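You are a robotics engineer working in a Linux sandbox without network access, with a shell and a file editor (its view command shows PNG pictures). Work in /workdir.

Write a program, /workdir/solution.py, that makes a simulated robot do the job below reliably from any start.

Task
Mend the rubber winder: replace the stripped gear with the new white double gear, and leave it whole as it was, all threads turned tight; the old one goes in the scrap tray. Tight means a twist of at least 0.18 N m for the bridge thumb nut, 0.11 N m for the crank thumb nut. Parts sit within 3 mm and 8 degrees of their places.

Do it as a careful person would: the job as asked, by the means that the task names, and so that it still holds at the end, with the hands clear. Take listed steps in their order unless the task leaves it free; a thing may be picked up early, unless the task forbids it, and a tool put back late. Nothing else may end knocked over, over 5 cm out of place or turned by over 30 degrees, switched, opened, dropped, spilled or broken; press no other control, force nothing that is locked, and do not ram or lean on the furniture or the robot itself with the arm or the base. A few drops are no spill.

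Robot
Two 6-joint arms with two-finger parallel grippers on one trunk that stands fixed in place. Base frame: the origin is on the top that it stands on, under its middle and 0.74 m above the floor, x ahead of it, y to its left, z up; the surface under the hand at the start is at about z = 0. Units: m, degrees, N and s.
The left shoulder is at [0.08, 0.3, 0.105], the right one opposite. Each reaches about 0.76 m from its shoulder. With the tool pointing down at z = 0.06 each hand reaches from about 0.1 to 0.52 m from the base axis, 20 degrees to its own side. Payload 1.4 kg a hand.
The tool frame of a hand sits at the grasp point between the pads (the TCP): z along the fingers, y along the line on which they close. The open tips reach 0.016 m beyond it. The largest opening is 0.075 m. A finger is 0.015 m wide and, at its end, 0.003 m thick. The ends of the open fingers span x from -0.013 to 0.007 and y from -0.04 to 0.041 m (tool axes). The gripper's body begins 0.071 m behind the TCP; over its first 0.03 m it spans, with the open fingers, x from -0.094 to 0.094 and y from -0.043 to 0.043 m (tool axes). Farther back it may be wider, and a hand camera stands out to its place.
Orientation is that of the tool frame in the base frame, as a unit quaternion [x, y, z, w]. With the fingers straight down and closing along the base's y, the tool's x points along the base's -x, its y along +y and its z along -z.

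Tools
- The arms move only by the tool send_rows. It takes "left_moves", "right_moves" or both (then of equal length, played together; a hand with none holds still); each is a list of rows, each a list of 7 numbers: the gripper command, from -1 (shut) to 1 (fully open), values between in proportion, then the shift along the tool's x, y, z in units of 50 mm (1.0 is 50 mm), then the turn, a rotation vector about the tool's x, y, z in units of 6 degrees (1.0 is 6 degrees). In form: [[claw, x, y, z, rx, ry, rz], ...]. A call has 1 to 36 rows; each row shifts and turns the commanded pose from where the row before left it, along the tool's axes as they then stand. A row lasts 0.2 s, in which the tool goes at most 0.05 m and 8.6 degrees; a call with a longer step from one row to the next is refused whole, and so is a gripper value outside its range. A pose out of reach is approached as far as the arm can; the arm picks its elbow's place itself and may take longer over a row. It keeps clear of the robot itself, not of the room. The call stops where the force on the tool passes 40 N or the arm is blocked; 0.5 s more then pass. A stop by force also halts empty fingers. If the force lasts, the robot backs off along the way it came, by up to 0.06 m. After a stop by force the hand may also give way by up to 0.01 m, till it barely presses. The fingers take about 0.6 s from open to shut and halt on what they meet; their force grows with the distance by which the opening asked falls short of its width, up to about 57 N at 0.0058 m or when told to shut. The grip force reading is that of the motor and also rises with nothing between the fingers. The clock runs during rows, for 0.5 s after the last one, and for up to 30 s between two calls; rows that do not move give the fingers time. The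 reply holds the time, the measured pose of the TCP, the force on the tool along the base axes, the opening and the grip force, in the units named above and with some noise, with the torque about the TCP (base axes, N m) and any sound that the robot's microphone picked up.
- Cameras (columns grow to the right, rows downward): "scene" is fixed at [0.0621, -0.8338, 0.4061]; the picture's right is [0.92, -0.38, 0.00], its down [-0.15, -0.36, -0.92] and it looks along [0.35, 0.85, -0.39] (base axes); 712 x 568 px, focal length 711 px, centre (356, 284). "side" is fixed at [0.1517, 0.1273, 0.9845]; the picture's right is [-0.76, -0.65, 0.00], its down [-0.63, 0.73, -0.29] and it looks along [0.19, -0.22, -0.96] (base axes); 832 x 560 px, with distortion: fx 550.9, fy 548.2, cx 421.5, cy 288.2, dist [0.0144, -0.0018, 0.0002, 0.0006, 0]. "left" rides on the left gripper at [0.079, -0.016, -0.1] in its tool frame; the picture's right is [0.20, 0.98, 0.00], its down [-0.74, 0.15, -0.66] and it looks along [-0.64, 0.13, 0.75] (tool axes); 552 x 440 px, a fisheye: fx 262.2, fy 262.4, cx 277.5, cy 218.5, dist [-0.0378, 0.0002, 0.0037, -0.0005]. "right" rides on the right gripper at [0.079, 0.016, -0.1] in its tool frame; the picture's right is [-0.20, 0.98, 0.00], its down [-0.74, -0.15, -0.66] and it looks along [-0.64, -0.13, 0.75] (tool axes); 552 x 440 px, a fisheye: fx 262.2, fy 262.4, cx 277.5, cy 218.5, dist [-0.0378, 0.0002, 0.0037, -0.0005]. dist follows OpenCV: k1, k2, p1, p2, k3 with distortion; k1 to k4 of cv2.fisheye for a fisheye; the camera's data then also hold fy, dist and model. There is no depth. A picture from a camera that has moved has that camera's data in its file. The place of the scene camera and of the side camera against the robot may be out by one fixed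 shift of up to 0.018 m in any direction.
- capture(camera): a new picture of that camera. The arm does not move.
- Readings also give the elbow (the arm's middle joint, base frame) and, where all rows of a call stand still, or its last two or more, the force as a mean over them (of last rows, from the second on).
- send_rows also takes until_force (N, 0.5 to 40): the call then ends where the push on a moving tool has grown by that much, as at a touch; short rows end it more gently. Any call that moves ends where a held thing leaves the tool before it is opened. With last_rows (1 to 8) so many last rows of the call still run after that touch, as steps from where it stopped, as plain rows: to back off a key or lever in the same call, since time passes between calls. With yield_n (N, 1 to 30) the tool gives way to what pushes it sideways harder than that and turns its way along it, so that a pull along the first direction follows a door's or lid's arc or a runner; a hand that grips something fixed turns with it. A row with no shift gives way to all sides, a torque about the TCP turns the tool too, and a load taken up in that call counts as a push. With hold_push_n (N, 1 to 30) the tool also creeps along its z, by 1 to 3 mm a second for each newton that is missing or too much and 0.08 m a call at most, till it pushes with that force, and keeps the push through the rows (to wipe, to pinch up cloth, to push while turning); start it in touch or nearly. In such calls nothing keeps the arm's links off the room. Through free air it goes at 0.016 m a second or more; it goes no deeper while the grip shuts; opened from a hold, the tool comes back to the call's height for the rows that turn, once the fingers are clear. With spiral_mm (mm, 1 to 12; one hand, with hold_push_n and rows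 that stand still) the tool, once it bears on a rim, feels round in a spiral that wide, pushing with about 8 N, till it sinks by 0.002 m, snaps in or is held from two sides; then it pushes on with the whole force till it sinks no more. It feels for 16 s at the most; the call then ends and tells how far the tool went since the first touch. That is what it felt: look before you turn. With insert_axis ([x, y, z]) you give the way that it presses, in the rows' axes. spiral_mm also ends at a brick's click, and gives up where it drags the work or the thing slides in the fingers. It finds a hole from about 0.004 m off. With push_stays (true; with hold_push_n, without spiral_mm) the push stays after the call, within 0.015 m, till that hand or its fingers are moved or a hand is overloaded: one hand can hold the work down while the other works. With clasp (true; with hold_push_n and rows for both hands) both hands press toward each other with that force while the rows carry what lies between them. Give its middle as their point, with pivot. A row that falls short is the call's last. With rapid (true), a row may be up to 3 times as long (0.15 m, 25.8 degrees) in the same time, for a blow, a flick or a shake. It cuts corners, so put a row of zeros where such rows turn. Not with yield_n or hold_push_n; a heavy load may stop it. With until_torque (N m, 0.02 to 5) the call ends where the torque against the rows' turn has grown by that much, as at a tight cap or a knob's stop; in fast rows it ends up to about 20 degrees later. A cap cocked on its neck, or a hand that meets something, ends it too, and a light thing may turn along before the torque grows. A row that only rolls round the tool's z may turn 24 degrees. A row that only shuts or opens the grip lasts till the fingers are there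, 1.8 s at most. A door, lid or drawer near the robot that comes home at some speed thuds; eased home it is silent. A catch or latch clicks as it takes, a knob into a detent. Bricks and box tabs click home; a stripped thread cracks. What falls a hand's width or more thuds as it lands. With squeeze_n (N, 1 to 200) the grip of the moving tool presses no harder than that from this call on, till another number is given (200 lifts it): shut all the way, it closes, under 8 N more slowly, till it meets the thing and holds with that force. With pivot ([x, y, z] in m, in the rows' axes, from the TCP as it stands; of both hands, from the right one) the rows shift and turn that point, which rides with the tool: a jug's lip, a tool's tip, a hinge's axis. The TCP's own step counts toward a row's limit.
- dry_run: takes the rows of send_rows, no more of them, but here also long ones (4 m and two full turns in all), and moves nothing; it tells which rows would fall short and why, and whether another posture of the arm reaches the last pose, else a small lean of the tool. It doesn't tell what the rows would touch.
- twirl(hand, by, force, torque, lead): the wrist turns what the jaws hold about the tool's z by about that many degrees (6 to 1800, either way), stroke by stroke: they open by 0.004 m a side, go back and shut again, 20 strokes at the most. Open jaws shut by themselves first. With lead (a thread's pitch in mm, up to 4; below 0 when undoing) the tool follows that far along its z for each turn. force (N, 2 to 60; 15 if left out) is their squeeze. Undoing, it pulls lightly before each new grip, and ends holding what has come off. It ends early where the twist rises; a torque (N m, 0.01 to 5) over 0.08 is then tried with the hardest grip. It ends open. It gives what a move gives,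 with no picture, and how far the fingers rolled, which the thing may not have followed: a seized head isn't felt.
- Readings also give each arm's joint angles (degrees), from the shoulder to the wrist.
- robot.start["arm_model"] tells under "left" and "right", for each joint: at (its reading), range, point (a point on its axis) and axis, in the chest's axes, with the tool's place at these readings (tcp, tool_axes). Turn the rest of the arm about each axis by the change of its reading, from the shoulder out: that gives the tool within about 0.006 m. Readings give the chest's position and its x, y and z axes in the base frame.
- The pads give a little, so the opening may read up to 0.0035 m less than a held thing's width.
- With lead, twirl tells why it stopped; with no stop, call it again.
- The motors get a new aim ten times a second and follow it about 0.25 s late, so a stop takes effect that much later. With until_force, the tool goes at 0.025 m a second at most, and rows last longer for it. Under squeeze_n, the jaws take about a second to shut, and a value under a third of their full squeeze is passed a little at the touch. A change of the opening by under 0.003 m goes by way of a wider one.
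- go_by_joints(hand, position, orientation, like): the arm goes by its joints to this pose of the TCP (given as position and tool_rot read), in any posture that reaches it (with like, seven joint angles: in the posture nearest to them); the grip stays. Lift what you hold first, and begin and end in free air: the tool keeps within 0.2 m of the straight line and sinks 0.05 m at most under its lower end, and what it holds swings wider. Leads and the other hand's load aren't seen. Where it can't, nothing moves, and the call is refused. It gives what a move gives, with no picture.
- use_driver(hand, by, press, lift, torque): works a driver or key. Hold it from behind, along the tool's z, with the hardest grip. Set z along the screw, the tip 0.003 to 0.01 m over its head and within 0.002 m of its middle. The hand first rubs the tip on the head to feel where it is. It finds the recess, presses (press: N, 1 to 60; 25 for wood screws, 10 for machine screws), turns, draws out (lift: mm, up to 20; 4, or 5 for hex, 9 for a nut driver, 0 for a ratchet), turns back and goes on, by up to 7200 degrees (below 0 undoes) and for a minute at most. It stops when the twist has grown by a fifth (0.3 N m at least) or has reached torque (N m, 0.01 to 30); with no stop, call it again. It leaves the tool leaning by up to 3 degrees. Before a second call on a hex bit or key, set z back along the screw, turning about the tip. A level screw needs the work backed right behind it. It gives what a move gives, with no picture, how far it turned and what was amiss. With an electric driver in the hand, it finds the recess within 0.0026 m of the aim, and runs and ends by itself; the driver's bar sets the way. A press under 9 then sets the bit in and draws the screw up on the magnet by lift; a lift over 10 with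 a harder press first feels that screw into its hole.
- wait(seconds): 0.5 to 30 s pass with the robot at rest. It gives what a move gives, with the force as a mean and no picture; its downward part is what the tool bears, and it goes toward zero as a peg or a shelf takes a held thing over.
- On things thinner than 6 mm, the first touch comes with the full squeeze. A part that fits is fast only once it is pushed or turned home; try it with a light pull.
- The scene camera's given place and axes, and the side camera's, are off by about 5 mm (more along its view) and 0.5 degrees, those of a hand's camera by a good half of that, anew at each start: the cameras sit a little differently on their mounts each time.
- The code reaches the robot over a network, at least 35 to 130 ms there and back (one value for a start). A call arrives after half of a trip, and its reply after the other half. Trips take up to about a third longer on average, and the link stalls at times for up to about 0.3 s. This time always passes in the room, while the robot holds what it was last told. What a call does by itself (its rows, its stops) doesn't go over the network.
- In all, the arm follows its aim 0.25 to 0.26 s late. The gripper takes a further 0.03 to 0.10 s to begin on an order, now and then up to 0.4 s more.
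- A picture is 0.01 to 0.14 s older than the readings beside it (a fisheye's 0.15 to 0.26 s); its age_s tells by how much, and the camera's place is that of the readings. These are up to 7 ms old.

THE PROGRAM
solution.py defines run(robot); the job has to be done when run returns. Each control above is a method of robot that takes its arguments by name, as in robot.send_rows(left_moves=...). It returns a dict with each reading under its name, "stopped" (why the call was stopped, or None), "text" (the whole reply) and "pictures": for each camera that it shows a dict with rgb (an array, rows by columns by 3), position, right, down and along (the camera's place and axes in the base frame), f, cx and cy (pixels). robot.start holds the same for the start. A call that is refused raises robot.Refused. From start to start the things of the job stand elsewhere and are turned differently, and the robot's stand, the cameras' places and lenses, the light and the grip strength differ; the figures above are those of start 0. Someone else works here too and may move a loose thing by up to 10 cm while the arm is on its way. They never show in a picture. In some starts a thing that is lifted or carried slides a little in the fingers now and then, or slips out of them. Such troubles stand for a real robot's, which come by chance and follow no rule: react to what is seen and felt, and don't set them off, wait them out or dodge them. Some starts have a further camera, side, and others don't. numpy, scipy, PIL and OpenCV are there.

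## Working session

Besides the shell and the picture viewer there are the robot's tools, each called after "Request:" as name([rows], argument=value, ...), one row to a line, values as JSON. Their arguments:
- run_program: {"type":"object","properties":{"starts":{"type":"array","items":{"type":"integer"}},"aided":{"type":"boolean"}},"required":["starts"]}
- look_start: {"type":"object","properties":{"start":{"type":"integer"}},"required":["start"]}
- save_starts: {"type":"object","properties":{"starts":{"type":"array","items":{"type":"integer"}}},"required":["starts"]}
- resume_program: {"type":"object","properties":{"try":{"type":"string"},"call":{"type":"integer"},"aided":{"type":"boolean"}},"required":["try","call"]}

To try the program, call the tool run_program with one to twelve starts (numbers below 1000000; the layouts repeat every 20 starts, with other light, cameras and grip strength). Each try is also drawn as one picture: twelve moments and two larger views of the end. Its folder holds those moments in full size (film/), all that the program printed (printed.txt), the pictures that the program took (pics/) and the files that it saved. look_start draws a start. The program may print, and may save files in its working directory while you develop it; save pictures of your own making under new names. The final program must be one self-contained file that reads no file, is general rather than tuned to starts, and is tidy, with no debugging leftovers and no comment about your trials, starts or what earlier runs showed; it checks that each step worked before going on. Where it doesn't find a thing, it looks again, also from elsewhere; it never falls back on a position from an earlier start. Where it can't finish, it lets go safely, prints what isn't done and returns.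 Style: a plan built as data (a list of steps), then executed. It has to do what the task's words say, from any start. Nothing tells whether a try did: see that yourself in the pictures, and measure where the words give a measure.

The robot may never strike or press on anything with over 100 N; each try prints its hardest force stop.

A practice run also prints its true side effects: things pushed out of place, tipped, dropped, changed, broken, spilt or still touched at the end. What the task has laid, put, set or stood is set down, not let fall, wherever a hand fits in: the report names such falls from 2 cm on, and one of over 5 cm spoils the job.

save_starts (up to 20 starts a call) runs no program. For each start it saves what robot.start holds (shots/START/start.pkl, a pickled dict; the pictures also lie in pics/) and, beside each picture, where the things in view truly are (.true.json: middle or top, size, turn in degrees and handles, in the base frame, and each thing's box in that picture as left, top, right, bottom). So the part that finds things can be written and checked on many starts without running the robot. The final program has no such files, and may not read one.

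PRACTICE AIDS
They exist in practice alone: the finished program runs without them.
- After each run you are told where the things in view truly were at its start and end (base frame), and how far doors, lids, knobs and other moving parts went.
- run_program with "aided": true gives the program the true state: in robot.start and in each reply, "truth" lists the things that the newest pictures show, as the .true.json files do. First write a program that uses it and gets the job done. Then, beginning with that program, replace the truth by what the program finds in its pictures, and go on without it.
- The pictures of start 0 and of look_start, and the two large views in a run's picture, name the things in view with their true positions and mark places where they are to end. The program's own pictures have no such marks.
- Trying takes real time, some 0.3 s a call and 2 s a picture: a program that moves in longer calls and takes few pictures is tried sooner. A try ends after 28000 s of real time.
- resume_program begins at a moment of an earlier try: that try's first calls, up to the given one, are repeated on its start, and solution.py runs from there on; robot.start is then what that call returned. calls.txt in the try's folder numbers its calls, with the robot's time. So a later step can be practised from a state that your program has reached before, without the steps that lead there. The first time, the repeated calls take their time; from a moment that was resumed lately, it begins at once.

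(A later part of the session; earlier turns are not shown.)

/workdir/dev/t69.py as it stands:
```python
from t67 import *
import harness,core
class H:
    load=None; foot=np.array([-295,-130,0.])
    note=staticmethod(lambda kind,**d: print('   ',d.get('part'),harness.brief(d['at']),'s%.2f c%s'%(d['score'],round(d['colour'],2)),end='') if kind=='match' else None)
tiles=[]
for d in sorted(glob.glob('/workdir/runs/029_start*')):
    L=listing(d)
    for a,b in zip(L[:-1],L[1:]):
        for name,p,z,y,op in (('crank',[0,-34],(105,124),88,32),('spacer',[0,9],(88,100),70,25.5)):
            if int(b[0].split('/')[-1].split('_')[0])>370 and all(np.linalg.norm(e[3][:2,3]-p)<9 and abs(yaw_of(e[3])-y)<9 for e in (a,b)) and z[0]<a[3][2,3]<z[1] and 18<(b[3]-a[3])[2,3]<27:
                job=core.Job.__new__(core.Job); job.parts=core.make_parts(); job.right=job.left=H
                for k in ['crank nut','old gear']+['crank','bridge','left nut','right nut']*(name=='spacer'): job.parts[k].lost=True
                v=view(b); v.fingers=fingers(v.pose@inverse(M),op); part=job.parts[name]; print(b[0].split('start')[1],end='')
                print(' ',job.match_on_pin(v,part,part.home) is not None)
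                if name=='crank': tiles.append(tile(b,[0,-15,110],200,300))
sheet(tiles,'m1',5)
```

```bash
cd /workdir; cat src/g_handling.py
```

```text
# ---------------------------------------------------------------- handling things

class Handling(Bench):
    """Picking up, setting down and sliding onto pins."""
    HOVER = 16
    # Zones of the mat, as distances from the left arm. What both hands reach is kept for the old gear.
    BOTH_HANDS, RIGHT_HAND, ANYWHERE = (170, 442), (437, np.inf), (0, np.inf)

    def __init__(self, robot):
        super().__init__(robot)
        self.reserved = []

    def grip_for(self, hand, part):
        """The handiest grip that the arm reaches and that touches nothing, with the part's width there; or None."""
        bearing, obstacles = hand.bearing(part.middle)[0], self.obstacles(part)
        grip = part.grip((part.heading or bearing) - yaw_of(part.pose))
        if part.on_winder and abs(wrap(yaw_of(part.pose @ grip) - bearing)) < 110:
            return grip, part.width
        own = apply(part.pose, np.vstack([part.shape.rims, part.shape.flesh, part.shape.core]))
        for margin, slant in ((4, 0.21), (1, 0.21), (1, 0.5)):
            for grip, (_, width, depth, _) in part.grips(bearing):
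                tool = part.pose @ grip
                if tilt_of(tool) > (128 if width > WIDE else 133) and abs(tool[2, 1]) < slant:
                    lifted = part.tool_for(grip, width)
                    bodies = hand.gripper(lifted, width + PLAY)
                    if ((lifted - tool)[2, 3] < depth + 1 and headroom(own, bodies, 0.3) > 0
                            and not hand.strain(lifted) and headroom(obstacles, bodies, margin) > 0):
                        return grip, width
        return None

    def nudge(self, hand, part):
        """Pushes a part that cannot be gripped a little way with the shut jaws, to where it has most room."""
        bearing, obstacles, rims = hand.bearing(part.middle)[0], self.obstacles(part), apply(part.pose, part.shape.rims)
        ground, pushes = max(part.shape.lowest(part.pose), MAT_Z * on_mat(part.middle)), []
        for way, turned, lean in product(np.insert(circle(1), 2, 0, axis=1), (0, 90, -90), (0, 30)):
            behind = part.middle + way * (((rims - part.middle) @ way).min() - 11)
            first = tool_at(*behind[:2], 0, bearing + turned, lean) @ at(*-FINGERTIP)
            first = raised(first, ground + 2 - underside(first, 0))
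            last, end = at(*way * 45) @ first, at(*way * 40) @ part.pose
            swept = [body for share in np.linspace(0, 1, 5) for body in hand.gripper(between(first, last, share), 0)]
            if (headroom(rims, hand.gripper(first, 0), 2) > 0 and not hand.strain(first) + hand.strain(last)
                    and headroom(obstacles, swept, 2) > 0):
                room = min(20, clearance(obstacles, part.shape.bodies(end)))
                pushes.append((room + 8 * on_mat(end[:3, 3] * 1.15) - 0.02 * (abs(turned) + lean), first, last))
        if not pushes:
            raise Trouble(f"the {part.name} cannot be reached where it lies")
        _, first, last = max(pushes, key=lambda push: push[0])
        hand.note("say", text=f"NUDGE {part.name} {first[:3, 3]} to {last[:3, 3]}")
        hand.send(hand.jaw_rows(0))
        self.travel(hand, first, self.HOVER)
        self.look(hand)
        hand.line_up(first, FINGERTIP, self.HOVER, 2, 4)
        hand.lower(first, FINGERTIP, 0)
        hand.go(last, step=4)
        hand.go(between(last, first, 0.3), step=6)

    def reach_for(self, hand, part, grip, width):
        """Brings the open jaws round a part. A tall one that stands loose gets a wide berth."""
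        rims = apply(part.pose, part.shape.rims) - apply(part.pose @ grip, FINGERTIP)
        berth = 0 if part.on_winder else max(0, rims[np.hypot(*rims.T[:2]) < 30, 2].max() - self.HOVER)
        height = self.HOVER + berth + 0.3 * max(0, 160 - tilt_of(part.pose @ grip))
        hand.grasp, hand.width = inverse(grip), width
        hand.jaw_rows(width + PLAY + berth / 2)
        self.travel(hand, part.tool_for(grip, width), height)
        for _ in range(4):
            view = self.look(hand)
            pose = self.match(view, part, part.pose, *((1.6, 3 * max(2, part.rock)) if part.on_winder else ()))
            if pose is None:
                part.lost = True
                raise Trouble(f"the {part.name} is not where it was")
            part.pose = pose
            if hand.line_up(part.tool_for(grip, width), FINGERTIP, height, 1.2):
                break
        hand.lower(part.tool_for(grip, width), FINGERTIP, 0.7, 1.5)

    def close_on(self, hand, part):
        hand.grip()
        hand.width = part.squeezed(hand.width, hand.opening)
        if hand.opening < SHUT or not -4.5 < hand.opening - hand.width < 2.5:
            part.lost = True
            raise Trouble(f"the jaws missed the {part.name}")
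        view, across = hand.look(), hand.pose[:3, 1]
        pose = at(*across * (across @ (hand.pose - part.pose @ inverse(hand.grasp))[:3, 3])) @ part.pose
        part.pose, shares = part.shape.fit([self.sight(view, part)], pose, at(*pose[:3, 3], yaw_of(hand.pose)),
                                           [0.7, 0.3, 0, 0.5, 0.7, 2 * bool(part.period)], [1.6, 0, 0, 0, 0, 0])
        hand.note("match", part=part.name, at=part.pose, score=shares[0], colour=None)
        if shares[0] < 0.25 and tilt_of(part.pose) > 10:
            part.lost = True
            raise Trouble(f"the {part.name} has turned over in the jaws")
        hand.load, hand.grasp = part, inverse(hand.pose) @ part.pose

    def check_grasp(self, hand):
        """Looks at the held part, and follows it if it has slid or swung between the pads."""
        part, view = hand.load, hand.look()
        how = [(view, view.fingers)], hand.held, at(*apply(hand.pose, [0, 0, 8]), yaw_of(hand.pose))
        part.pose, (best,) = part.shape.fit(*how, [0.2, 0.2, 0, 0.3, 0.4, 0.5 * bool(part.period)])
        kept, kept_share = part.pose, best
        for reaches, enough in (([5, 0, 10, 0, 6, 0], 0.88), ([2.4, 0, 2.4, 0, 35, 0], 0.55)):
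            if best < enough:
                pose, (share,) = part.shape.fit(*how, [1.5, 0.3, 2, 0.7, 5, bool(part.period)], reaches)
                if share > max(best + 0.1, 0.35):
                    part.pose, best = pose, share
        hand.note("grasp", part=part.name, was=hand.held, kept=kept, slid=part.pose, scores=(kept_share, best))
        hand.grasp = inverse(hand.pose) @ part.pose
        return view

    def lift(self, hand):
        part, start = hand.load, hand.pose
        clear = part.first + 4 if part.on_winder else part.pose[2, 3] + 16
        for extra in (5, 12, 20):
            hand.go(raised(start, max(0, clear - (start @ hand.grasp)[2, 3]) + extra), step=6)
            self.check_grasp(hand)
            if part.pose[2, 3] > clear:
                return
        raise Trouble(f"the {part.name} does not come free")

    def fetch(self, hand, part):
        """Ends with the part in the usual grip, clear of what it stood on. One that has gone astray
        is sought, one that lies awkwardly is nudged, and one that has fallen over is first stood up."""
        for _ in range(6):
            if hand.load is not part:
                if part.lost:
                    self.seek(hand, part)
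                grip = self.grip_for(hand, part)
                if grip is None:
                    part.lost = True
                    self.nudge(hand, part)
                    continue
                self.reach_for(hand, part, *grip)
                self.close_on(hand, part)
            self.lift(hand)
            if hand.width == part.width and part.is_usual(inverse(hand.grasp)):
                return
            self.stand_up(hand)
        raise Trouble(f"the {part.name} cannot be taken up")

    def stand_up(self, hand):
        """Sets the held part on the mat as nearly upright as the hand can lean. A gear that lay upside down
        has to be turned well past its edge, though the hand then cannot bring it quite down."""
        part, tool = hand.load, inverse(hand.grasp)
        axis, spare = np.cross(tool[:3, 2], -UP), 23 if tilt_of(tool) < 60 and hand.width > WIDE else 3
        for lean in range(58 if tilt_of(tool) < 60 else 46, 0, -4):
            excess = np.radians(max(0, 180 - tilt_of(tool) - lean))
            attitude = frame(turn(axis * excess / (np.linalg.norm(axis) + 1e-9)), [0, 0, 0])
            leaning = attitude @ tool
            lowest = min(part.shape.lowest(attitude), apply(leaning, FINGERTIP)[2])
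            if underside(leaning, hand.opening) > lowest - spare and abs(leaning[2, 1]) < 0.6:
                break
        hand.note("say", text=f"STAND UP lean {lean} rel {180 - tilt_of(tool):.0f} left {tilt_of(attitude):.0f}")
        self.set_down(hand, self.free_spot(hand, part, hand.grasp, attitude))

    def free_spot(self, hand, part, grasp, attitude=np.eye(4), zones=(ANYWHERE,)):
        """The nearest place on the mat where the part can be set down and picked up again, in the first
        of the zones that has one. A tipped part gets room to topple and is made to point sideways,
        with room for the hand to lean in from there next."""
        obstacles, here = np.vstack([self.obstacles(part), *self.reserved]), hand.pose[:2, 3]
        places = [place for place in sorted(MAT_POINTS, key=lambda place: np.linalg.norm(place[:2] - here))
                  if 200 < hand.bearing(place)[1] < 380]
        tipped = tilt_of(attitude) > 25
        rooms = [(12, 30, [0, 180]), (12, 30, [0])] if tipped else [(24, 0, [0]), (12, 0, [0])]
        turns = (90, -90, 70, -70, 0, 45, -45) if tipped else (0, 45, -45, 90, -90)
        for (near, far), (margin, border, sides), turned, place in product(zones, rooms + [(5, 0, [0])], turns, places):
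            if not near < self.left.bearing(place)[1] < far:
                continue
            bearing = hand.bearing(place)[0]
            pose = at(*place, bearing + turned - yaw_of(attitude @ inverse(grasp))) @ attitude
            pose = raised(pose, MAT_Z - part.shape.lowest(pose))
            rims, tool = apply(pose, part.shape.rims), pose @ inverse(grasp)
            tools = (shifted(tool, at(*place), [0, 0, 0, 0, 0, side]) for side in sides)
            reaches = self.left.bearing(rims.T)[1]
            handy = abs(wrap(part.heading + yaw_of(pose) - bearing, part.period or 1)) < 100
            if ((handy or tipped) and near < reaches.min() and reaches.max() < far
                    and rims[:, 0].min() > border - 135 and np.abs(rims[:, 1]).max() < 420 - border
                    and hand.bearing(rims.T)[1].max() < 430 and headroom(obstacles, part.shape.bodies(pose), margin) > 0
                    and all(headroom(obstacles, hand.gripper(each, hand.width + PLAY), min(margin, 12)) > 0 for each in tools)
                    and not hand.strain(tool)):
                return pose
        raise Trouble(f"there is no room for the {part.name}")

    def turned_for(self, hand, pose, yaw, period=0):
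        """The pose turned about its z, by whole periods, to bring the holding tool nearest to `yaw`."""
        turned = wrap(yaw - yaw_of(pose @ inverse(hand.grasp)))
        return pose @ at(0, 0, 0, turned - wrap(turned, period) if period else turned)

    def turned_clear(self, hand, pose):
        """The pose of a round part, turned so that the holding hand touches nothing and reaches it well."""
        def trouble(pose):
            tool = pose @ inverse(hand.grasp)
            return headroom(obstacles, hand.gripper(tool, hand.width + PLAY), 6) < 0, hand.strain(raised(tool, 12))

        obstacles, bearing = self.obstacles(), hand.bearing(pose[:3, 3])[0]
        return min((self.turned_for(hand, pose, bearing + turned) for turned in TURNS), key=trouble)

    def let_go(self, hand):
        """Opens the jaws, lifts them off and looks at how the part stands."""
        hand.load.pose, hand.load, self.views = hand.held, None, []
        hand.grip(hand.width + 12)
        hand.go(raised(hand.pose, self.HOVER + 6), step=6)
        return self.look(hand)

    def set_down(self, hand, pose):
        """Lowers the held part till it bears, and lets go. If it does not stay so, it counts as lost."""
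        part = hand.load
        self.travel(hand, pose @ inverse(hand.grasp), 26)
        self.check_grasp(hand)
        goal, point = pose @ inverse(hand.grasp), apply(hand.grasp, part.shape.middle)
        goal = raised(goal, max(0.0, MAT_Z - underside(goal, hand.opening)))
        hand.line_up(goal, point, 26, 3, 4)
        left = hand.lower(goal, point, 4, 2.5)
        hand.note("seat", part=part.name, off=gap(pose, hand.held))
        if left > 5:
            self.reserved.append(apply(pose, part.shape.rims))
            raise Trouble(f"something is in the way of the {part.name}")
        view = self.let_go(hand)
        upright = at(*part.pose[:2, 3], part.shape.lowest(pose), yaw_of(part.pose))
        found = self.match(view, part, upright) if tilt_of(pose) < 20 else None
        part.pose, part.lost = (part.pose, True) if found is None else (found, False)

    def work_down(self, hand, aim, height, radii):
        """Stirs the held part round `aim`, in one circle after another, till it is below `height`."""
        for radius in radii:
            hand.note("probe", part=hand.load.name, off=gap(aim, hand.held))
            if hand.held[2, 3] < height:
                break
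            hand.stir(aim, radius, hand.load.rock)
        return hand.held[2, 3] < height

    def thread(self, hand, seat, first, gates):
        """Brings the held part over a pin that ends at the height `first`, works it into the close fits
        that begin at the heights `gates`, and slides it down to the pose `seat`."""
        def level(height):
            return raised(seat, height - seat[2, 3])

        part, entry, height = hand.load, level(gates[0]), first - gates[0] + 9
        self.travel(hand, entry @ inverse(hand.grasp), height)
        for _ in range(5):
            self.check_grasp(hand)
            goal, point = entry @ inverse(hand.grasp), hand.grasp[:3, 3]
            if hand.line_up(goal, point, height, 0.55, 0.5 if part.shape is BRIDGE else 1.5):
                break
        hand.lower(goal, point, 7)
        self.check_grasp(hand)
        for x, y in [(1, 1), (1, -1), (-1, 1), (1, 1), (1, -1), (-1, -1)] * (part.shape is CRANK):
            hand.note("probe", part=part.name, off=gap(entry, hand.held))
            if hand.held[2, 3] > gates[0] - 2.5:
                hand.coax(entry, np.array([x, y, 0]) / np.sqrt(2))
        free = all(self.work_down(hand, level(gate - 7), gate - 3, (0.8, 1.5, 2.2, 3.2, 4.5, 6.0)) for gate in gates)
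        for stage in np.linspace(gates[-1] - 7, seat[2, 3], int((gates[-1] - seat[2, 3]) / 16) + 2)[1:]:
            if free:
                hand.go(level(stage - 2) @ inverse(hand.grasp), step=4)
                free = self.work_down(hand, level(stage - 3), stage + 2, (0.5, 0.5, 1.0))
        view = self.check_grasp(hand)
        if part.pose[2, 3] > min(gates[-1] - 3, seat[2, 3] + 12):
            self.follow_winder(view)
            raise Trouble(f"the {part.name} does not go onto its pin")
```

View /workdir/pics/spacers_030.png

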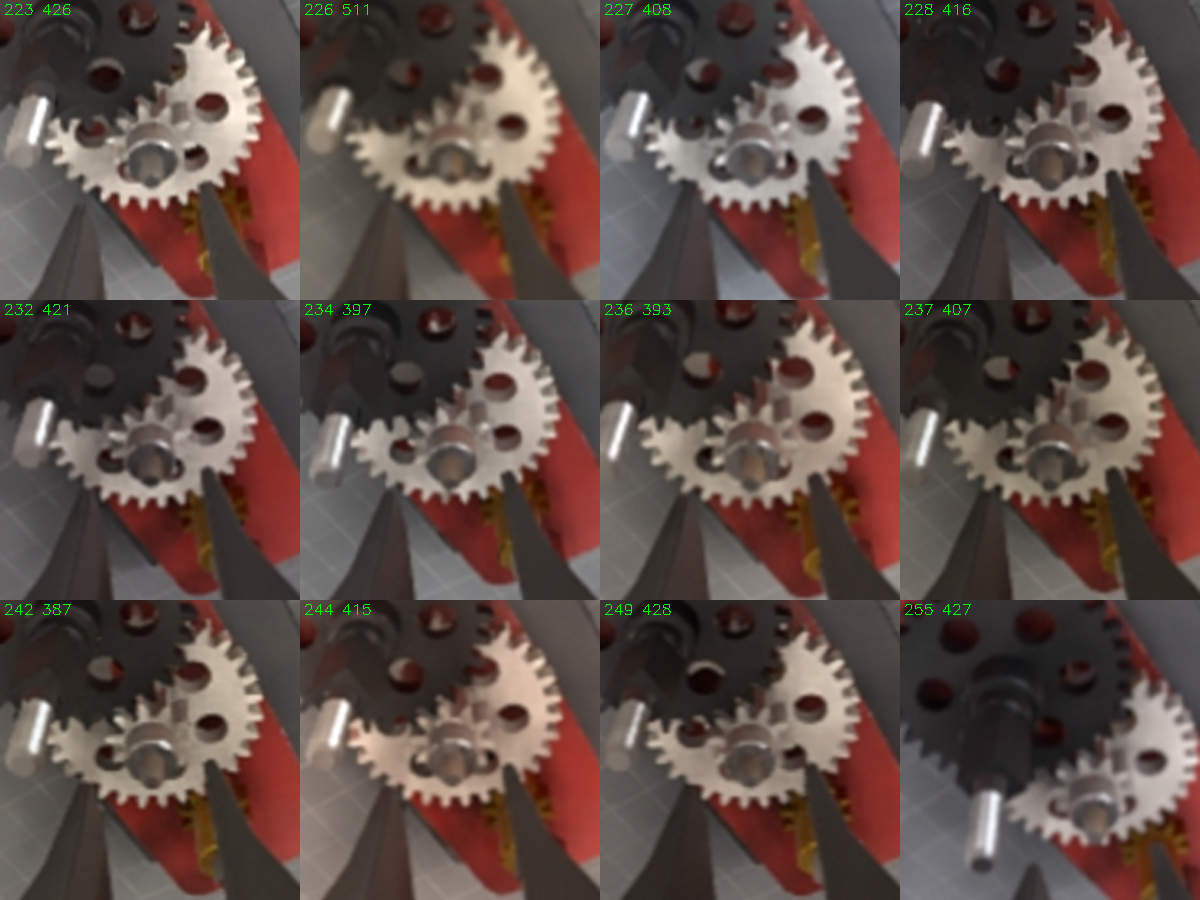

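View /workdir/runs/030_start236/film.png

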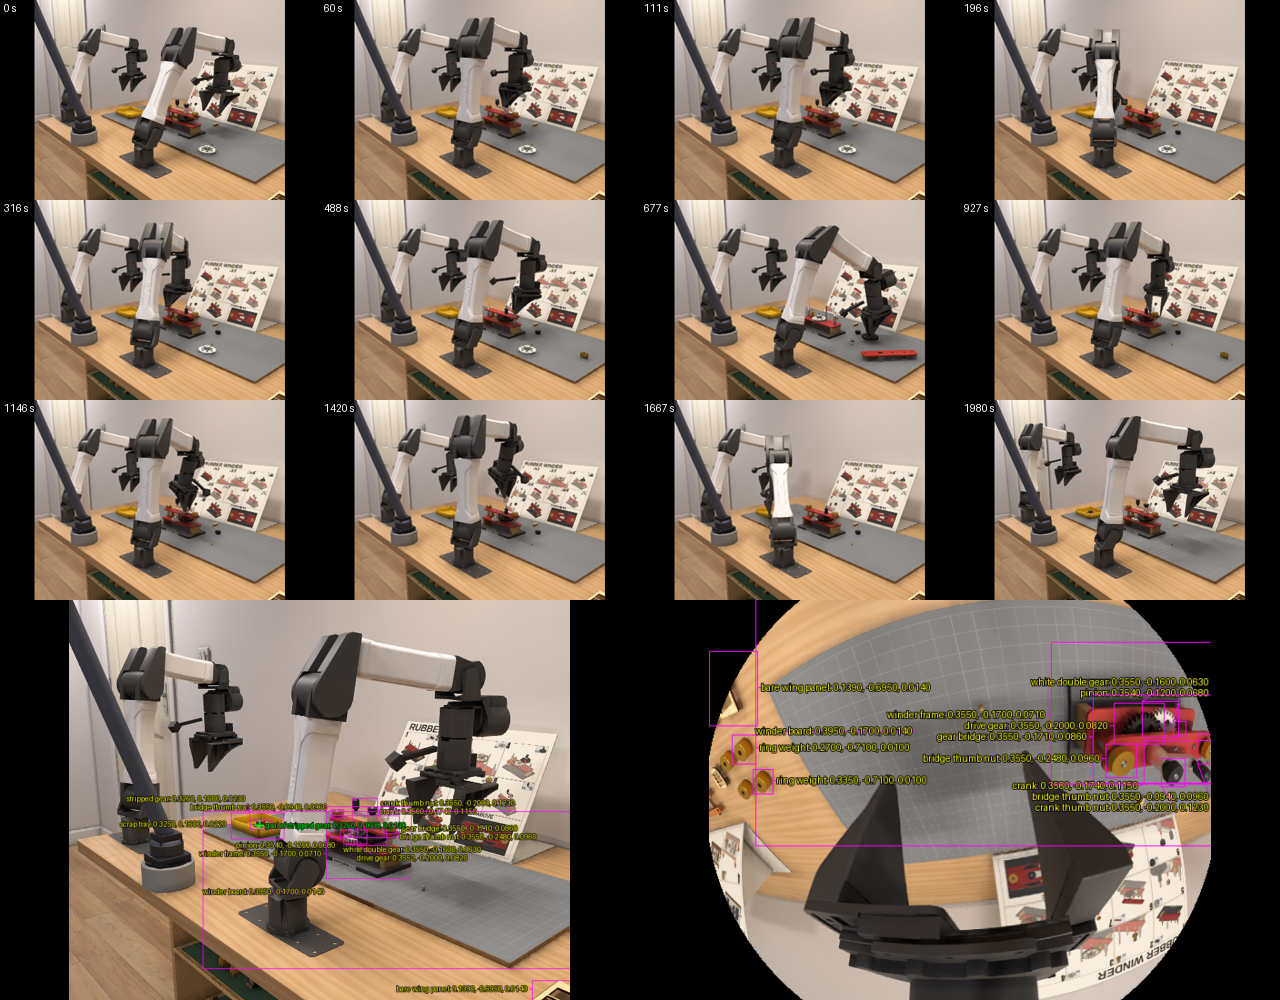

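```bash
cd /workdir/dev; sed -e "s/029_start/030_start/; s/'m1'/'m2'/" t69.py > t70.py; timeout 550 python t70.py 2>&1 | grep -v spacer
```

```text
223/pics/653_right.png    crank [-0.3 -29.9 89.8] y0.5 t1.7 s0.69 c1.0  True
226/pics/725_right.png    crank [0.1 -30.0 90.1] y-1.3 t0.9 s0.62 c1.0  True
228/pics/630_right.png    crank [-0.1 -29.9 90.0] y-0.4 t1.5 s0.69 c1.0  True
232/pics/643_right.png    crank [0.1 -30.0 90.0] y-6.1 t1.6 s0.66 c1.0  True
234/pics/612_right.png    crank [0.0 -30.0 92.7] y-0.1 t1.5 s0.73 c1.0  True
234/pics/681_right.png    crank [0.2 -30.0 90.2] y-0.4 t1.2 s0.68 c1.0  True
236/pics/600_right.png    crank [-0.0 -30.0 92.6] y-0.9 t1.5 s0.70 c1.0  True
236/pics/667_right.png    crank [0.0 -30.0 92.5] y-2.2 t1.4 s0.73 c1.0  True
236/pics/899_right.png    crank [-0.0 -30.0 90.0] y-4.6 t1.4 s0.65 c1.0  True
237/pics/636_right.png    crank [-0.2 -29.9 92.6] y0.5 t1.7 s0.69 c1.0  True
237/pics/707_right.png    crank [0.0 -30.0 90.3] y-0.7 t1.2 s0.73 c1.0  True
242/pics/615_right.png    crank [-0.2 -30.0 90.0] y0.9 t1.4 s0.69 c1.0  True
244/pics/684_right.png    crank [-0.1 -30.0 90.0] y-1.9 t1.1 s0.70 c1.0  True
249/pics/653_right.png    crank [0.1 -30.0 90.3] y-0.2 t1.3 s0.65 c1.0  True
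```

```bash
cd /workdir; cat src/f_bench.py src/e_part.py
```

```text
# ---------------------------------------------------------------- finding things

def reddish(rgb):
    red, green, blue = np.moveaxis(rgb, -1, 0)
    return (red > 1.7 * green) & (red > 1.5 * blue) & (green < 1.45 * blue + 8) & (red > 45)


def find_winder(view):
    """The grid square, as a shift, in which the red bridge and deck cover most red pixels."""
    pixels = np.argwhere(reddish(view.rgb)[::2, ::2])[:, ::-1] * 2.0
    sight = view.rays(pixels) @ view.pose[:3, :3].T
    sight = sight[sight[:, 2] < -0.4]
    shifts = combinations(np.arange(-8, 9), np.arange(-12, 13)) * GRID_STEP
    covered = np.zeros((len(shifts), len(sight)), bool)
    for z, half_width in ((88.5, 18), (83.5, 18), (53, 31), (48, 31)):
        hits = view.pose[:2, 3] + sight[:, :2] * (z - view.pose[2, 3]) / sight[:, 2:]
        covered |= (np.abs(hits - shifts[:, None] - [0, -1]) < [half_width + 1, 91]).all(-1)
    counts = covered.sum(1)
    return shifts[counts.argmax()] if counts.max() > max(300, 0.6 * len(sight)) else None


class Bench:
    """What is known of the things on the mat, and the ways of finding them and getting round them."""
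    LOOKOUTS = combinations([-90, 90], [-330, -200, -70, 70, 200, 330], [MAT_Z])
    CELLS = combinations(np.arange(-220, 300, 2), np.arange(-490, 490, 2), [MAT_Z]).reshape(-1, 490, 3)
    ARM_FOOT = np.array([[x, y, 115.0] for radius in (24, 48, 72) for x, y in circle(radius)])
    LEAFLET = np.array([[238 + 0.75 * z, y, z] for y in range(-200, 201, 20) for z in range(20, 250, 20)])

    def __init__(self, robot):
        self.right, self.left = Hand(robot, "right"), Hand(robot, "left")
        self.parts = make_parts()
        new_gear, crank = self.parts["new gear"], self.parts["crank"]
        new_gear.pose, new_gear.lost = at(-55, -160, MAT_Z), True
        crank.pose = shifted(crank.home, crank.home, [0, 0, 0, -2, 0, 0])
        self.views = []

    def lying(self, *but):
        return [part for part in self.parts.values() if part not in (self.right.load, self.left.load, *but)]

    def obstacles(self, *but):
        """Points on all that stands about; a lost part counts where it was last."""
        return np.vstack([self.LEAFLET, self.ARM_FOOT + self.right.foot, self.ARM_FOOT + self.left.foot]
                         + [apply(part.pose, part.shape.rims) for part in self.lying(*but)])

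    def sight(self, view, part):
        """A picture with the bodies that may hide a part in it: first the fingers, then the rest."""
        others = [other for other in self.lying(part) if not other.lost and other.shape is not TRAY]
        return view, view.fingers + [body for other in others for body in other.shape.bodies(other.pose)]

    def look(self, hand):
        view = hand.look()
        if view.placed:
            self.views = self.views[-7:] + [view]
            if np.linalg.norm(hand.pose[:2, 3]) < 110:
                self.follow_winder(view)
        return view

    def travel(self, hand, goal, height):
        """Goes over all that is in the way to where lowering the shoulder by `height` leads to `goal`."""
        start, end, obstacles, joints = hand.pose, raised(goal, height), self.obstacles(), hand.joints
        count = int(max(np.linalg.norm((end - start)[:2, 3]) / 24, abs(yaw_of(end) - yaw_of(start)) / 7,
                        abs(tilt_of(end) - tilt_of(start)) / 7, 1))
        poses = [between(start, end, k / count) for k in range(count + 1)]
        heights = []
        for pose in poses:
            near = obstacles[np.linalg.norm(obstacles[:, :2] - pose[:2, 3], axis=1) < 170 + 2 * (180 - tilt_of(pose))]
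            rise = 0.0
            for _ in range(3):
                joints = hand.joints_for(raised(pose, rise), joints)
                tool = hand.pose_at(joints)
                sunk = MAT_Z + 10 - hand.load.shape.lowest(tool @ hand.grasp) if hand.load else 0.0
                rise += max(0.0, sunk, -headroom(near, hand.bodies(tool), 14))
            heights.append(pose[2, 3] + rise)
        heights = np.minimum(np.maximum.accumulate(heights), np.maximum.accumulate(heights[::-1])[::-1])
        heights = ndimage.maximum_filter1d(heights, 3)
        hand.hover(goal, height, *(raised(pose, z - pose[2, 3]) for pose, z in zip(poses, heights)))

    def peer(self, hand, place, turned=0, height=80):
        """Takes a picture past the open jaws from about `height` above a place, or above the mat beside it."""
        bearing, distance = hand.bearing(np.clip(place[:2], [-110, -380], [210, 400]))
        tool = at(*hand.foot[:2], place[2] + height, bearing) @ tool_at(np.clip(distance, 190, 420), 0, 0, turned)
        hand.jaw_rows(75)
        self.travel(hand, raised(tool, max(0.0, -headroom(self.obstacles(), hand.bodies(tool), 35))), 0)
        return self.look(hand)

    def match(self, view, part, pose, reach=4.0, swing=6):
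        """The part's pose near the given one and at its height, or None if the picture does not show it.
        A part that has tipped over may show only its shaded side."""
        tipped = tilt_of(pose) > 10
        swing *= bool(part.period) or tipped
        spreads, reaches = [reach / 2, reach / 2, 0, 0, 0, swing / 2], [reach, reach, 0, 0, 0, swing]
        return self.judged([self.sight(view, part)], part, pose, at(*pose[:3, 3]), spreads, reaches,
                           enough=0.33 if tipped else 0.4, shaded=tipped)

    def match_on_pin(self, view, part, pose, reach=4.5):
        """Likewise for a part on its pin, whose height is in doubt."""
        pose, swing = at(*part.home[:2, 3], pose[2, 3], yaw_of(pose)), 6 * bool(part.period)
        spreads, reaches = [0.2, 0.2, 3, 1, 0.5, swing / 2], [0, 0, reach, 2 * (part.shape is CRANK), 0, swing]
        return self.judged([self.sight(view, part)], part, pose, pose, spreads, reaches)

    def judged(self, sights, part, *how, enough=0.4, shaded=False):
        """Fits the part to the sights, and gives its pose if edges and colour bear that out."""
        pose, shares = part.shape.fit(sights, *how)
        colours = [part.shape.coloured(*sight, pose) for sight in sights]
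        colour = max((each for each in colours if each is not None and not shaded), default=1.0)
        share = np.sort(shares)[-2:].min()
        self.right.note("match", part=part.name, at=pose, score=share, colour=colour)
        return pose if share > enough and colour > 0.5 or share > 0.6 and colour > 0.15 else None

    def follow_winder(self, view):
        """The winder stands loose: where it has been pushed, all places on it move along."""
        winder = self.parts["frame"]
        pose = self.match(view, winder, winder.pose, 2.4, 1)
        if pose is not None and (np.abs(gap(winder.pose, pose)[[0, 1, 5]]) > [0.7, 1.6, 0.007]).any():
            shift, winder.pose = pose @ inverse(winder.pose), pose
            self.right.note("say", text=f"WINDER {pose[:2, 3]} {yaw_of(pose):.2f}")
            for part in self.parts.values():
                part.pose = shift @ part.pose if part.on_winder else part.pose
                part.home = shift @ part.home

    def traces(self, view, part):
        """Maps over the table of the edges in a picture that nothing known accounts for, which count most
        near the part's colour: those in the open, how much is in the open, and those on known things."""
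        eye, known = view.pose[:3, 3], np.zeros(view.rgb.shape[:2], np.uint8)
        for other in [each for each in self.lying() if not each.lost] + [Part("mat", MAT)]:
            points = apply(other.pose, other.shape.edges(*self.sight(view, other), other.pose)[0])
            known[tuple(np.round(view.project(points)).astype(int).T[::-1])] = 1
        strange = (np.linalg.norm(view.slopes, axis=(0, 3)) > 0.022) & (cv2.dilate(known, np.ones((7, 7))) == 0)
        coloured = ndimage.uniform_filter(part.shape.colour(view.rgb / view.grey).astype(np.float32), 5)
        points = self.CELLS + UP * min(part.shape.middle[2], 12)
        pixels = view.project(points)
        seen = view.inside(pixels) & (np.linalg.norm(points - eye, axis=-1) < 2.0 * eye[2])
        seen[seen] = in_sight(points[seen], eye, view.fingers, 3.0)
        bare = seen.copy()
        bare[seen] = in_sight(points[seen], eye, self.sight(view, part)[1][2:], 1.0)
        weights = view.sample(strange * np.minimum(0.1 + 3 * coloured, 1), pixels)
        return [ndimage.gaussian_filter(each * 1.0, 0.33 * part.shape.radius, mode="constant")
                for each in (weights * bare, bare, weights * (seen & ~bare))]

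    def sightings(self, part, looks):
        """Places where the part may be, each with a merit, from pictures and their traces.
        Traces that go on to both sides, as those of a long edge do, count little."""
        def peaks(merits):
            tops = (merits > 0.03) & (merits == ndimage.maximum_filter(merits, int(part.shape.radius / 2) + 3))
            rings = np.argwhere(tops)[:, None] + circle(part.shape.radius + 4)
            beside = np.minimum(*np.hsplit(ndimage.map_coordinates(merits, np.moveaxis(rings, -1, 0), order=1), 2)).max(1)
            return zip(merits[tops] - 0.9 * np.minimum(beside, merits[tops]), self.CELLS[tops] + UP * lift)

        lift = min(part.shape.middle[2], 12)
        edges, bare, _ = np.sum([traces for _, traces in looks], axis=0)
        found = [(merit if on_mat(place) else 0.3 * merit, place) for merit, place in peaks(edges / (bare + 0.3))]
        for view, traces in looks:
            eye, bodies = view.pose[:3, 3], self.sight(view, part)[1][2:]
            for merit, place in peaks(0.4 * traces[2]):
                spans = [span(eye, place - eye, faces, 1.0) for faces in bodies]
                first = min([enters for enters, leaves in spans if 0 < enters < leaves] + [1.0])
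                found.append((merit, eye + (place - eye) * (first + lift / (place - eye)[2])))
        return found

    def inspect(self, hand, part, guess):
        """Looks at a place from three sides, and gives the part's pose there, however it lies, or None."""
        part.pose = at(*guess - part.shape.middle)
        views = [self.peer(hand, guess, turned) for turned in (60, 0, -60)]
        sights = [self.sight(view, part) for view in views if view.placed]
        return self.locate(sights, part, guess) if len(sights) > 1 else None

    def may_lie(self, sights, part, pose):
        """Whether a part could lie so: in sight, borne by something, and not inside anything else."""
        rims, middle = apply(pose, part.shape.rims), apply(pose, part.shape.middle)
        in_view = sorted(view.shows(rims, bodies).mean() for view, bodies in sights)[-2]
        room = clearance(rims, sights[0][1][2:])
        lowest, ground = part.shape.lowest(pose), MAT_Z * on_mat(middle)
        taken = any(np.linalg.norm(other.middle - middle) < 7 for other in self.lying(part) if other.holds and not other.lost)
        steady = part.shape.radius > 16 or any(abs(tilt_of(rest) - tilt_of(pose)) < 14 for rest in part.shape.rests)
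        borne = lowest < ground + 6 and steady or room < 4 or clearance(self.obstacles(part), part.shape.bodies(pose)) < 0
        return in_view > 0.45 and borne and lowest > MAT_Z * on_mat(middle * 1.12) - 2.5 and room > -3.5 and not taken

    def locate(self, sights, part, guess):
        """The pose of a part that lies anyhow near `guess`, or None."""
        def refined(pose):
            pose = shape.fit(sights, pose, pose @ at(*shape.middle), anyhow)[0]
            if part.rock > 5:
                pose = shape.fit(sights, pose, pose, [1, 1, 1, 2, 2, 90], [0, 0, 0, 0, 0, 90])[0]
            pose, shares = shape.fit(sights, pose, pose @ at(*shape.middle), anyhow, [1.6, 1.6, 1.6, 0, 0, 0])
            return shares.sum() * (1 + self.may_lie(sights, part, pose)), pose

        def best(fits):
            return max(fits, key=lambda fit: fit[0])

        shape, anyhow = part.shape, [2, 2, 2, 6, 6, 6]
        poses = shape.tumble(sights, guess, MAT_Z * on_mat(guess * 1.12))
        if part.first and np.linalg.norm(guess - part.seat[:3, 3]) < shape.radius + 25:
            poses.append(part.seat)
        fit = best(map(refined, poses))
        pose = best([fit, refined(shape.flipped(fit[1]))])[1]
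        if shape in (SPACER, BRIDGE, TRAY) and tilt_of(pose) > 90:
            pose = shape.flipped(pose)
        if tilt_of(pose) < (20 if shape.radius < 16 else 5) and abs(pose[2, 3] - MAT_Z) < 3.5:
            pose, anyhow = at(*pose[:2, 3], MAT_Z, yaw_of(pose)), [2, 2, 0, 0, 0, 3]
        centre = apply(pose, [0, 0, shape.middle[2]])
        if tilt_of(pose) < 30 and np.hypot(*(centre - part.home[:3, 3])[:2]) < 3 and centre[2] < part.first:
            pose = at(*part.home[:2, 3], centre[2] - shape.middle[2], yaw_of(pose))
            return self.judged(sights, part, pose, pose @ at(*shape.middle), [0.3, 0.3, 2, 1, 1, 3])
        enough = 0.38 if shape.radius > 16 and on_mat(guess) else 0.62
        pose = self.judged(sights, part, pose, pose @ at(*shape.middle), anyhow, enough=enough)
        return pose if pose is not None and self.may_lie(sights, part, pose) else None

    def seek(self, hand, part):
        """Looks for a part from one place after another, beginning where it was last."""
        last, part.lost, tried, looks = part.pose, True, [], []
        near = np.r_[part.middle[:2], MAT_Z]
        on_pin = part.first and np.linalg.norm((last - part.home)[:2, 3]) < 25
        pin = [(1.0, apply(raised(part.home, 8), part.shape.middle))] if on_pin else []
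        lookouts = [place for place in self.LOOKOUTS if hand.bearing(place)[1] < 560]
        for place in [near] + sorted(lookouts, key=lambda place: np.linalg.norm(place - near)):
            for turned in (-50, 50):
                view = self.peer(hand, place, turned, 130)
                looks.append((view, self.traces(view, part)))
            found = pin + self.sightings(part, looks)
            for _ in range(2):
                found = [each for each in found if all(np.linalg.norm(each[1] - other) > 16 for other in tried)]
                if found:
                    tried.append(max(found, key=lambda each: each[0] / (200 + np.linalg.norm(each[1] - near)))[1])
                    self.right.note("say", text=f"INSPECT {part.name} {tried[-1]} of {[(round(m, 2), *p.round()) for m, p in sorted(found, key=lambda e: -e[0])[:4]]}".replace("np.float64", ""))
                    pose = self.inspect(hand, part, tried[-1])
                    if pose is not None:
                        part.pose, part.lost, self.views = pose, False, self.views[-3:]
                        return
        raise Trouble(f"the {part.name} is not to be found")

    def take_stock(self, hand, wanted):
        """Seeks the wanted part if it is lost, then each loose part that the last pictures should have shown but did not."""
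        if wanted.lost:
            self.seek(hand, wanted)
        for part in self.lying():
            if part.holds and not part.on_winder and not part.lost and self.is_missing(part):
                self.right.note("say", text=f"MISSING {part.name}")
                self.seek(hand, part)

    def is_missing(self, part):
        views = [view for view in self.views if np.linalg.norm(view.pose[:3, 3] - part.middle) < 270
                 and view.shows(apply(part.pose, part.shape.flesh), self.sight(view, part)[1]).mean() > 0.7]
        return views and all(self.match(view, part, part.pose) is None for view in views[-2:])

# ---------------------------------------------------------------- the parts

FINGERTIP = np.array([0, 0, TIP])
PLAY = 14
WIDE = 50
THREAD = 6.0
TURNS = (0, 30, -30, 60, -60, 90, -90)

# Where the jaws can take a part: at which height, how wide it is there, how far the fingertips
# go past that point, and how far it lies off the part's axis.
Hold = namedtuple("Hold", "height width depth y", defaults=[0.0])


class Part:
    """A thing on the table. `home` is its place at the start and `pose` where it is thought to be.

    The usual grip is at the first of its `holds`, with the tool at a yaw of `heading` and leaning by `lean`;
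    a turn by `period` (0: any turn) leaves that grip as it was. Going down onto the winder, the part's
    underside meets the first pin at the height `first` and close fits at `gates`; where it sticks, it
    is rocked by `rock` degrees. A nut is tight from `twist` (N m) on."""
    SPINS = range(0, 360, 10)

    def __init__(self, name, shape, home=np.eye(4), holds=(), heading=0, lean=0, period=0, first=0, gates=(), rock=0, twist=0):
        self.name, self.shape, self.home, self.pose, self.lost = name, shape, home, home, False
        self.holds, self.heading, self.lean, self.period = [Hold(*hold) for hold in holds], heading, lean, period
        self.first, self.gates, self.rock, self.twist = first, gates or [first], rock, twist
        self.width = self.holds[0].width if holds else 0

    @property
    def seat(self):
        """How far down its pin the part slides: to its home, or a nut to where its thread begins."""
        return raised(self.home, THREAD * bool(self.twist))

    @property
    def on_winder(self):
        off = self.pose[:3, 3] - self.home[:3, 3]
        return bool(self.first) and not self.lost and np.hypot(*off[:2]) < 6 and off[2] > -4 and tilt_of(self.pose) < 12

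    @property
    def is_seated(self):
        turned = abs(wrap(yaw_of(self.pose) - yaw_of(self.home), self.period)) if self.period >= 180 else 0
        return self.on_winder and (self.pose - self.seat)[2, 3] < 1.5 and turned < 5

    @property
    def middle(self):
        return apply(self.pose, self.shape.middle)

    def grip(self, spin, hold=None, lean=None):
        """A tool pose in the part's axes; if nothing else is asked, the usual grip nearest to the yaw `spin`."""
        if hold is None:
            hold, lean = self.holds[0], self.lean
            spin += wrap(self.heading - spin, self.period) if self.period else 0
        return tool_at(0, hold.y, hold.height, spin, lean) @ at(0, 0, hold.depth - TIP)

    def is_usual(self, grip):
        off = gap(self.grip(yaw_of(grip)) @ at(*FINGERTIP), grip @ at(*FINGERTIP))
        return np.linalg.norm(off[:3]) < 9.5 and np.degrees(np.linalg.norm(off[3:])) < 16

    def tool_for(self, grip, width):
        """The tool's pose for a grip, raised as far as the ground under the part asks."""
        tool, ground = self.pose @ grip, self.shape.lowest(self.pose)
        ground = min(ground, MAT_Z) if self.shape is BRIDGE else ground
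        return raised(tool, max(0.0, ground + 0.8 - underside(tool, width + PLAY)))

    def grips(self, bearing):
        """The grips for the part as it lies, each with its hold: the usual ones, then those that let
        it be set most nearly upright."""
        for turned in TURNS:
            yield self.grip(bearing + turned - yaw_of(self.pose)), self.holds[0]
        others = []
        for (rank, hold), spin, lean in product(enumerate(self.holds), self.SPINS, range(-180, 180, 10)):
            grip = self.grip(spin, hold, lean)
            tool = self.pose @ grip
            left = max(0, abs(lean) - min(46, 28 + hold.height / 2))
            effort = (2 * left + 0.5 * (180 - tilt_of(tool)) + 150 * abs(tool[2, 1]) + 12 * rank
                      + 0.15 * abs(wrap(yaw_of(tool) - bearing)) + 25 * max(0.0, -tool[2, 0]))
            others.append((effort, grip, hold))
        yield from (each[1:] for each in sorted(others, key=lambda each: each[0]))

    def squeezed(self, width, opening):
        """The part's width in jaws that met it at `width` and have shut to `opening`."""
        return width


class Bar(Part):
    """A flat bar. Where it has rolled about its length, it is taken with the jaws level, and these may set it on edge."""
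    SPINS = (90, 270)

    @property
    def roll(self):
        angle = np.degrees(np.arctan2(-self.pose[2, 0], self.pose[2, 2]))
        return angle if abs(angle) > 10 else 0.0

    def rolled(self, angle):
        return shifted(np.eye(4), at(*self.shape.middle), [0, 0, 0, 0, angle, 0])

    def breadth(self, roll):
        return np.abs(self.rolled(roll)[0, :3]) @ [self.width, 0, 2 * self.shape.middle[2]]

    def grips(self, bearing):
        level = self.rolled(-self.roll)
        flat = Bar(self.name, self.shape, self.pose @ level, self.holds, self.heading, self.lean, self.period)
        return ((level @ grip, hold._replace(width=self.breadth(self.roll))) for grip, hold in Part.grips(flat, bearing))

    def squeezed(self, width, opening):
        if self.roll and opening > SHUT:
            roll = min(np.linspace(self.roll, 90 * np.sign(self.roll), 40), key=lambda each: abs(self.breadth(each) - opening - 1.5))
            self.pose, width = self.pose @ self.rolled(roll - self.roll), self.breadth(roll)
        return width


def make_parts():
    gear = dict(home=at(0, 10, 53), holds=[(14, 22.5, 4), (4, 63, 5), (17, 22.5, 4)], heading=72, lean=8, period=36, first=91, rock=8)
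    brass = dict(holds=[(9.5, 26, 6)], first=105, twist=0.18)
    parts = [Part("crank nut", thumb_nut(BLACK, 10.85), at(0, -30, 116), [(9.5, 22, 6)], first=132, twist=0.11),
             Part("left nut", thumb_nut(BRASS, 12.78), at(0, 76, 88.5), **brass),
             Part("right nut", thumb_nut(BRASS, 12.78), at(0, -78, 88.5), **brass),
             Part("crank", CRANK, at(0, -30, 89.7), [(11, 20, 2), (41, 15, 4, 50.5), (7, 20, 4)],
                  90, 17, 360, first=132, gates=[111], rock=2.5),
             Bar("bridge", BRIDGE, at(0, -1, 83.5), [(2.5, 36, 8.5, y) for y in (0, 25, -25, 50, -50, 72, -72)],
                 90, 8, 360, first=132, gates=[111, 105], rock=0.5),
             Part("spacer", SPACER, at(0, 10, 73), [(6, 13.5, 2)], 70, 6, first=91),
             Part("drive gear", DRIVE_GEAR, at(0, -30, 53), [(22, 17, 2), (33, 15.5, 4), (46, 13, 4), (15, 63, 5)],
                  20, 15, 180, first=132, rock=8),
             Part("old gear", double_gear(TAN), **gear),
             Part("new gear", double_gear(WHITE), **gear),
             Part("tray", TRAY, at(-30, 330, MAT_Z), period=180),
             Part("frame", FRAME, period=360),
             Part("pegs", PEGS)]
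    return {part.name: part for part in parts}
```

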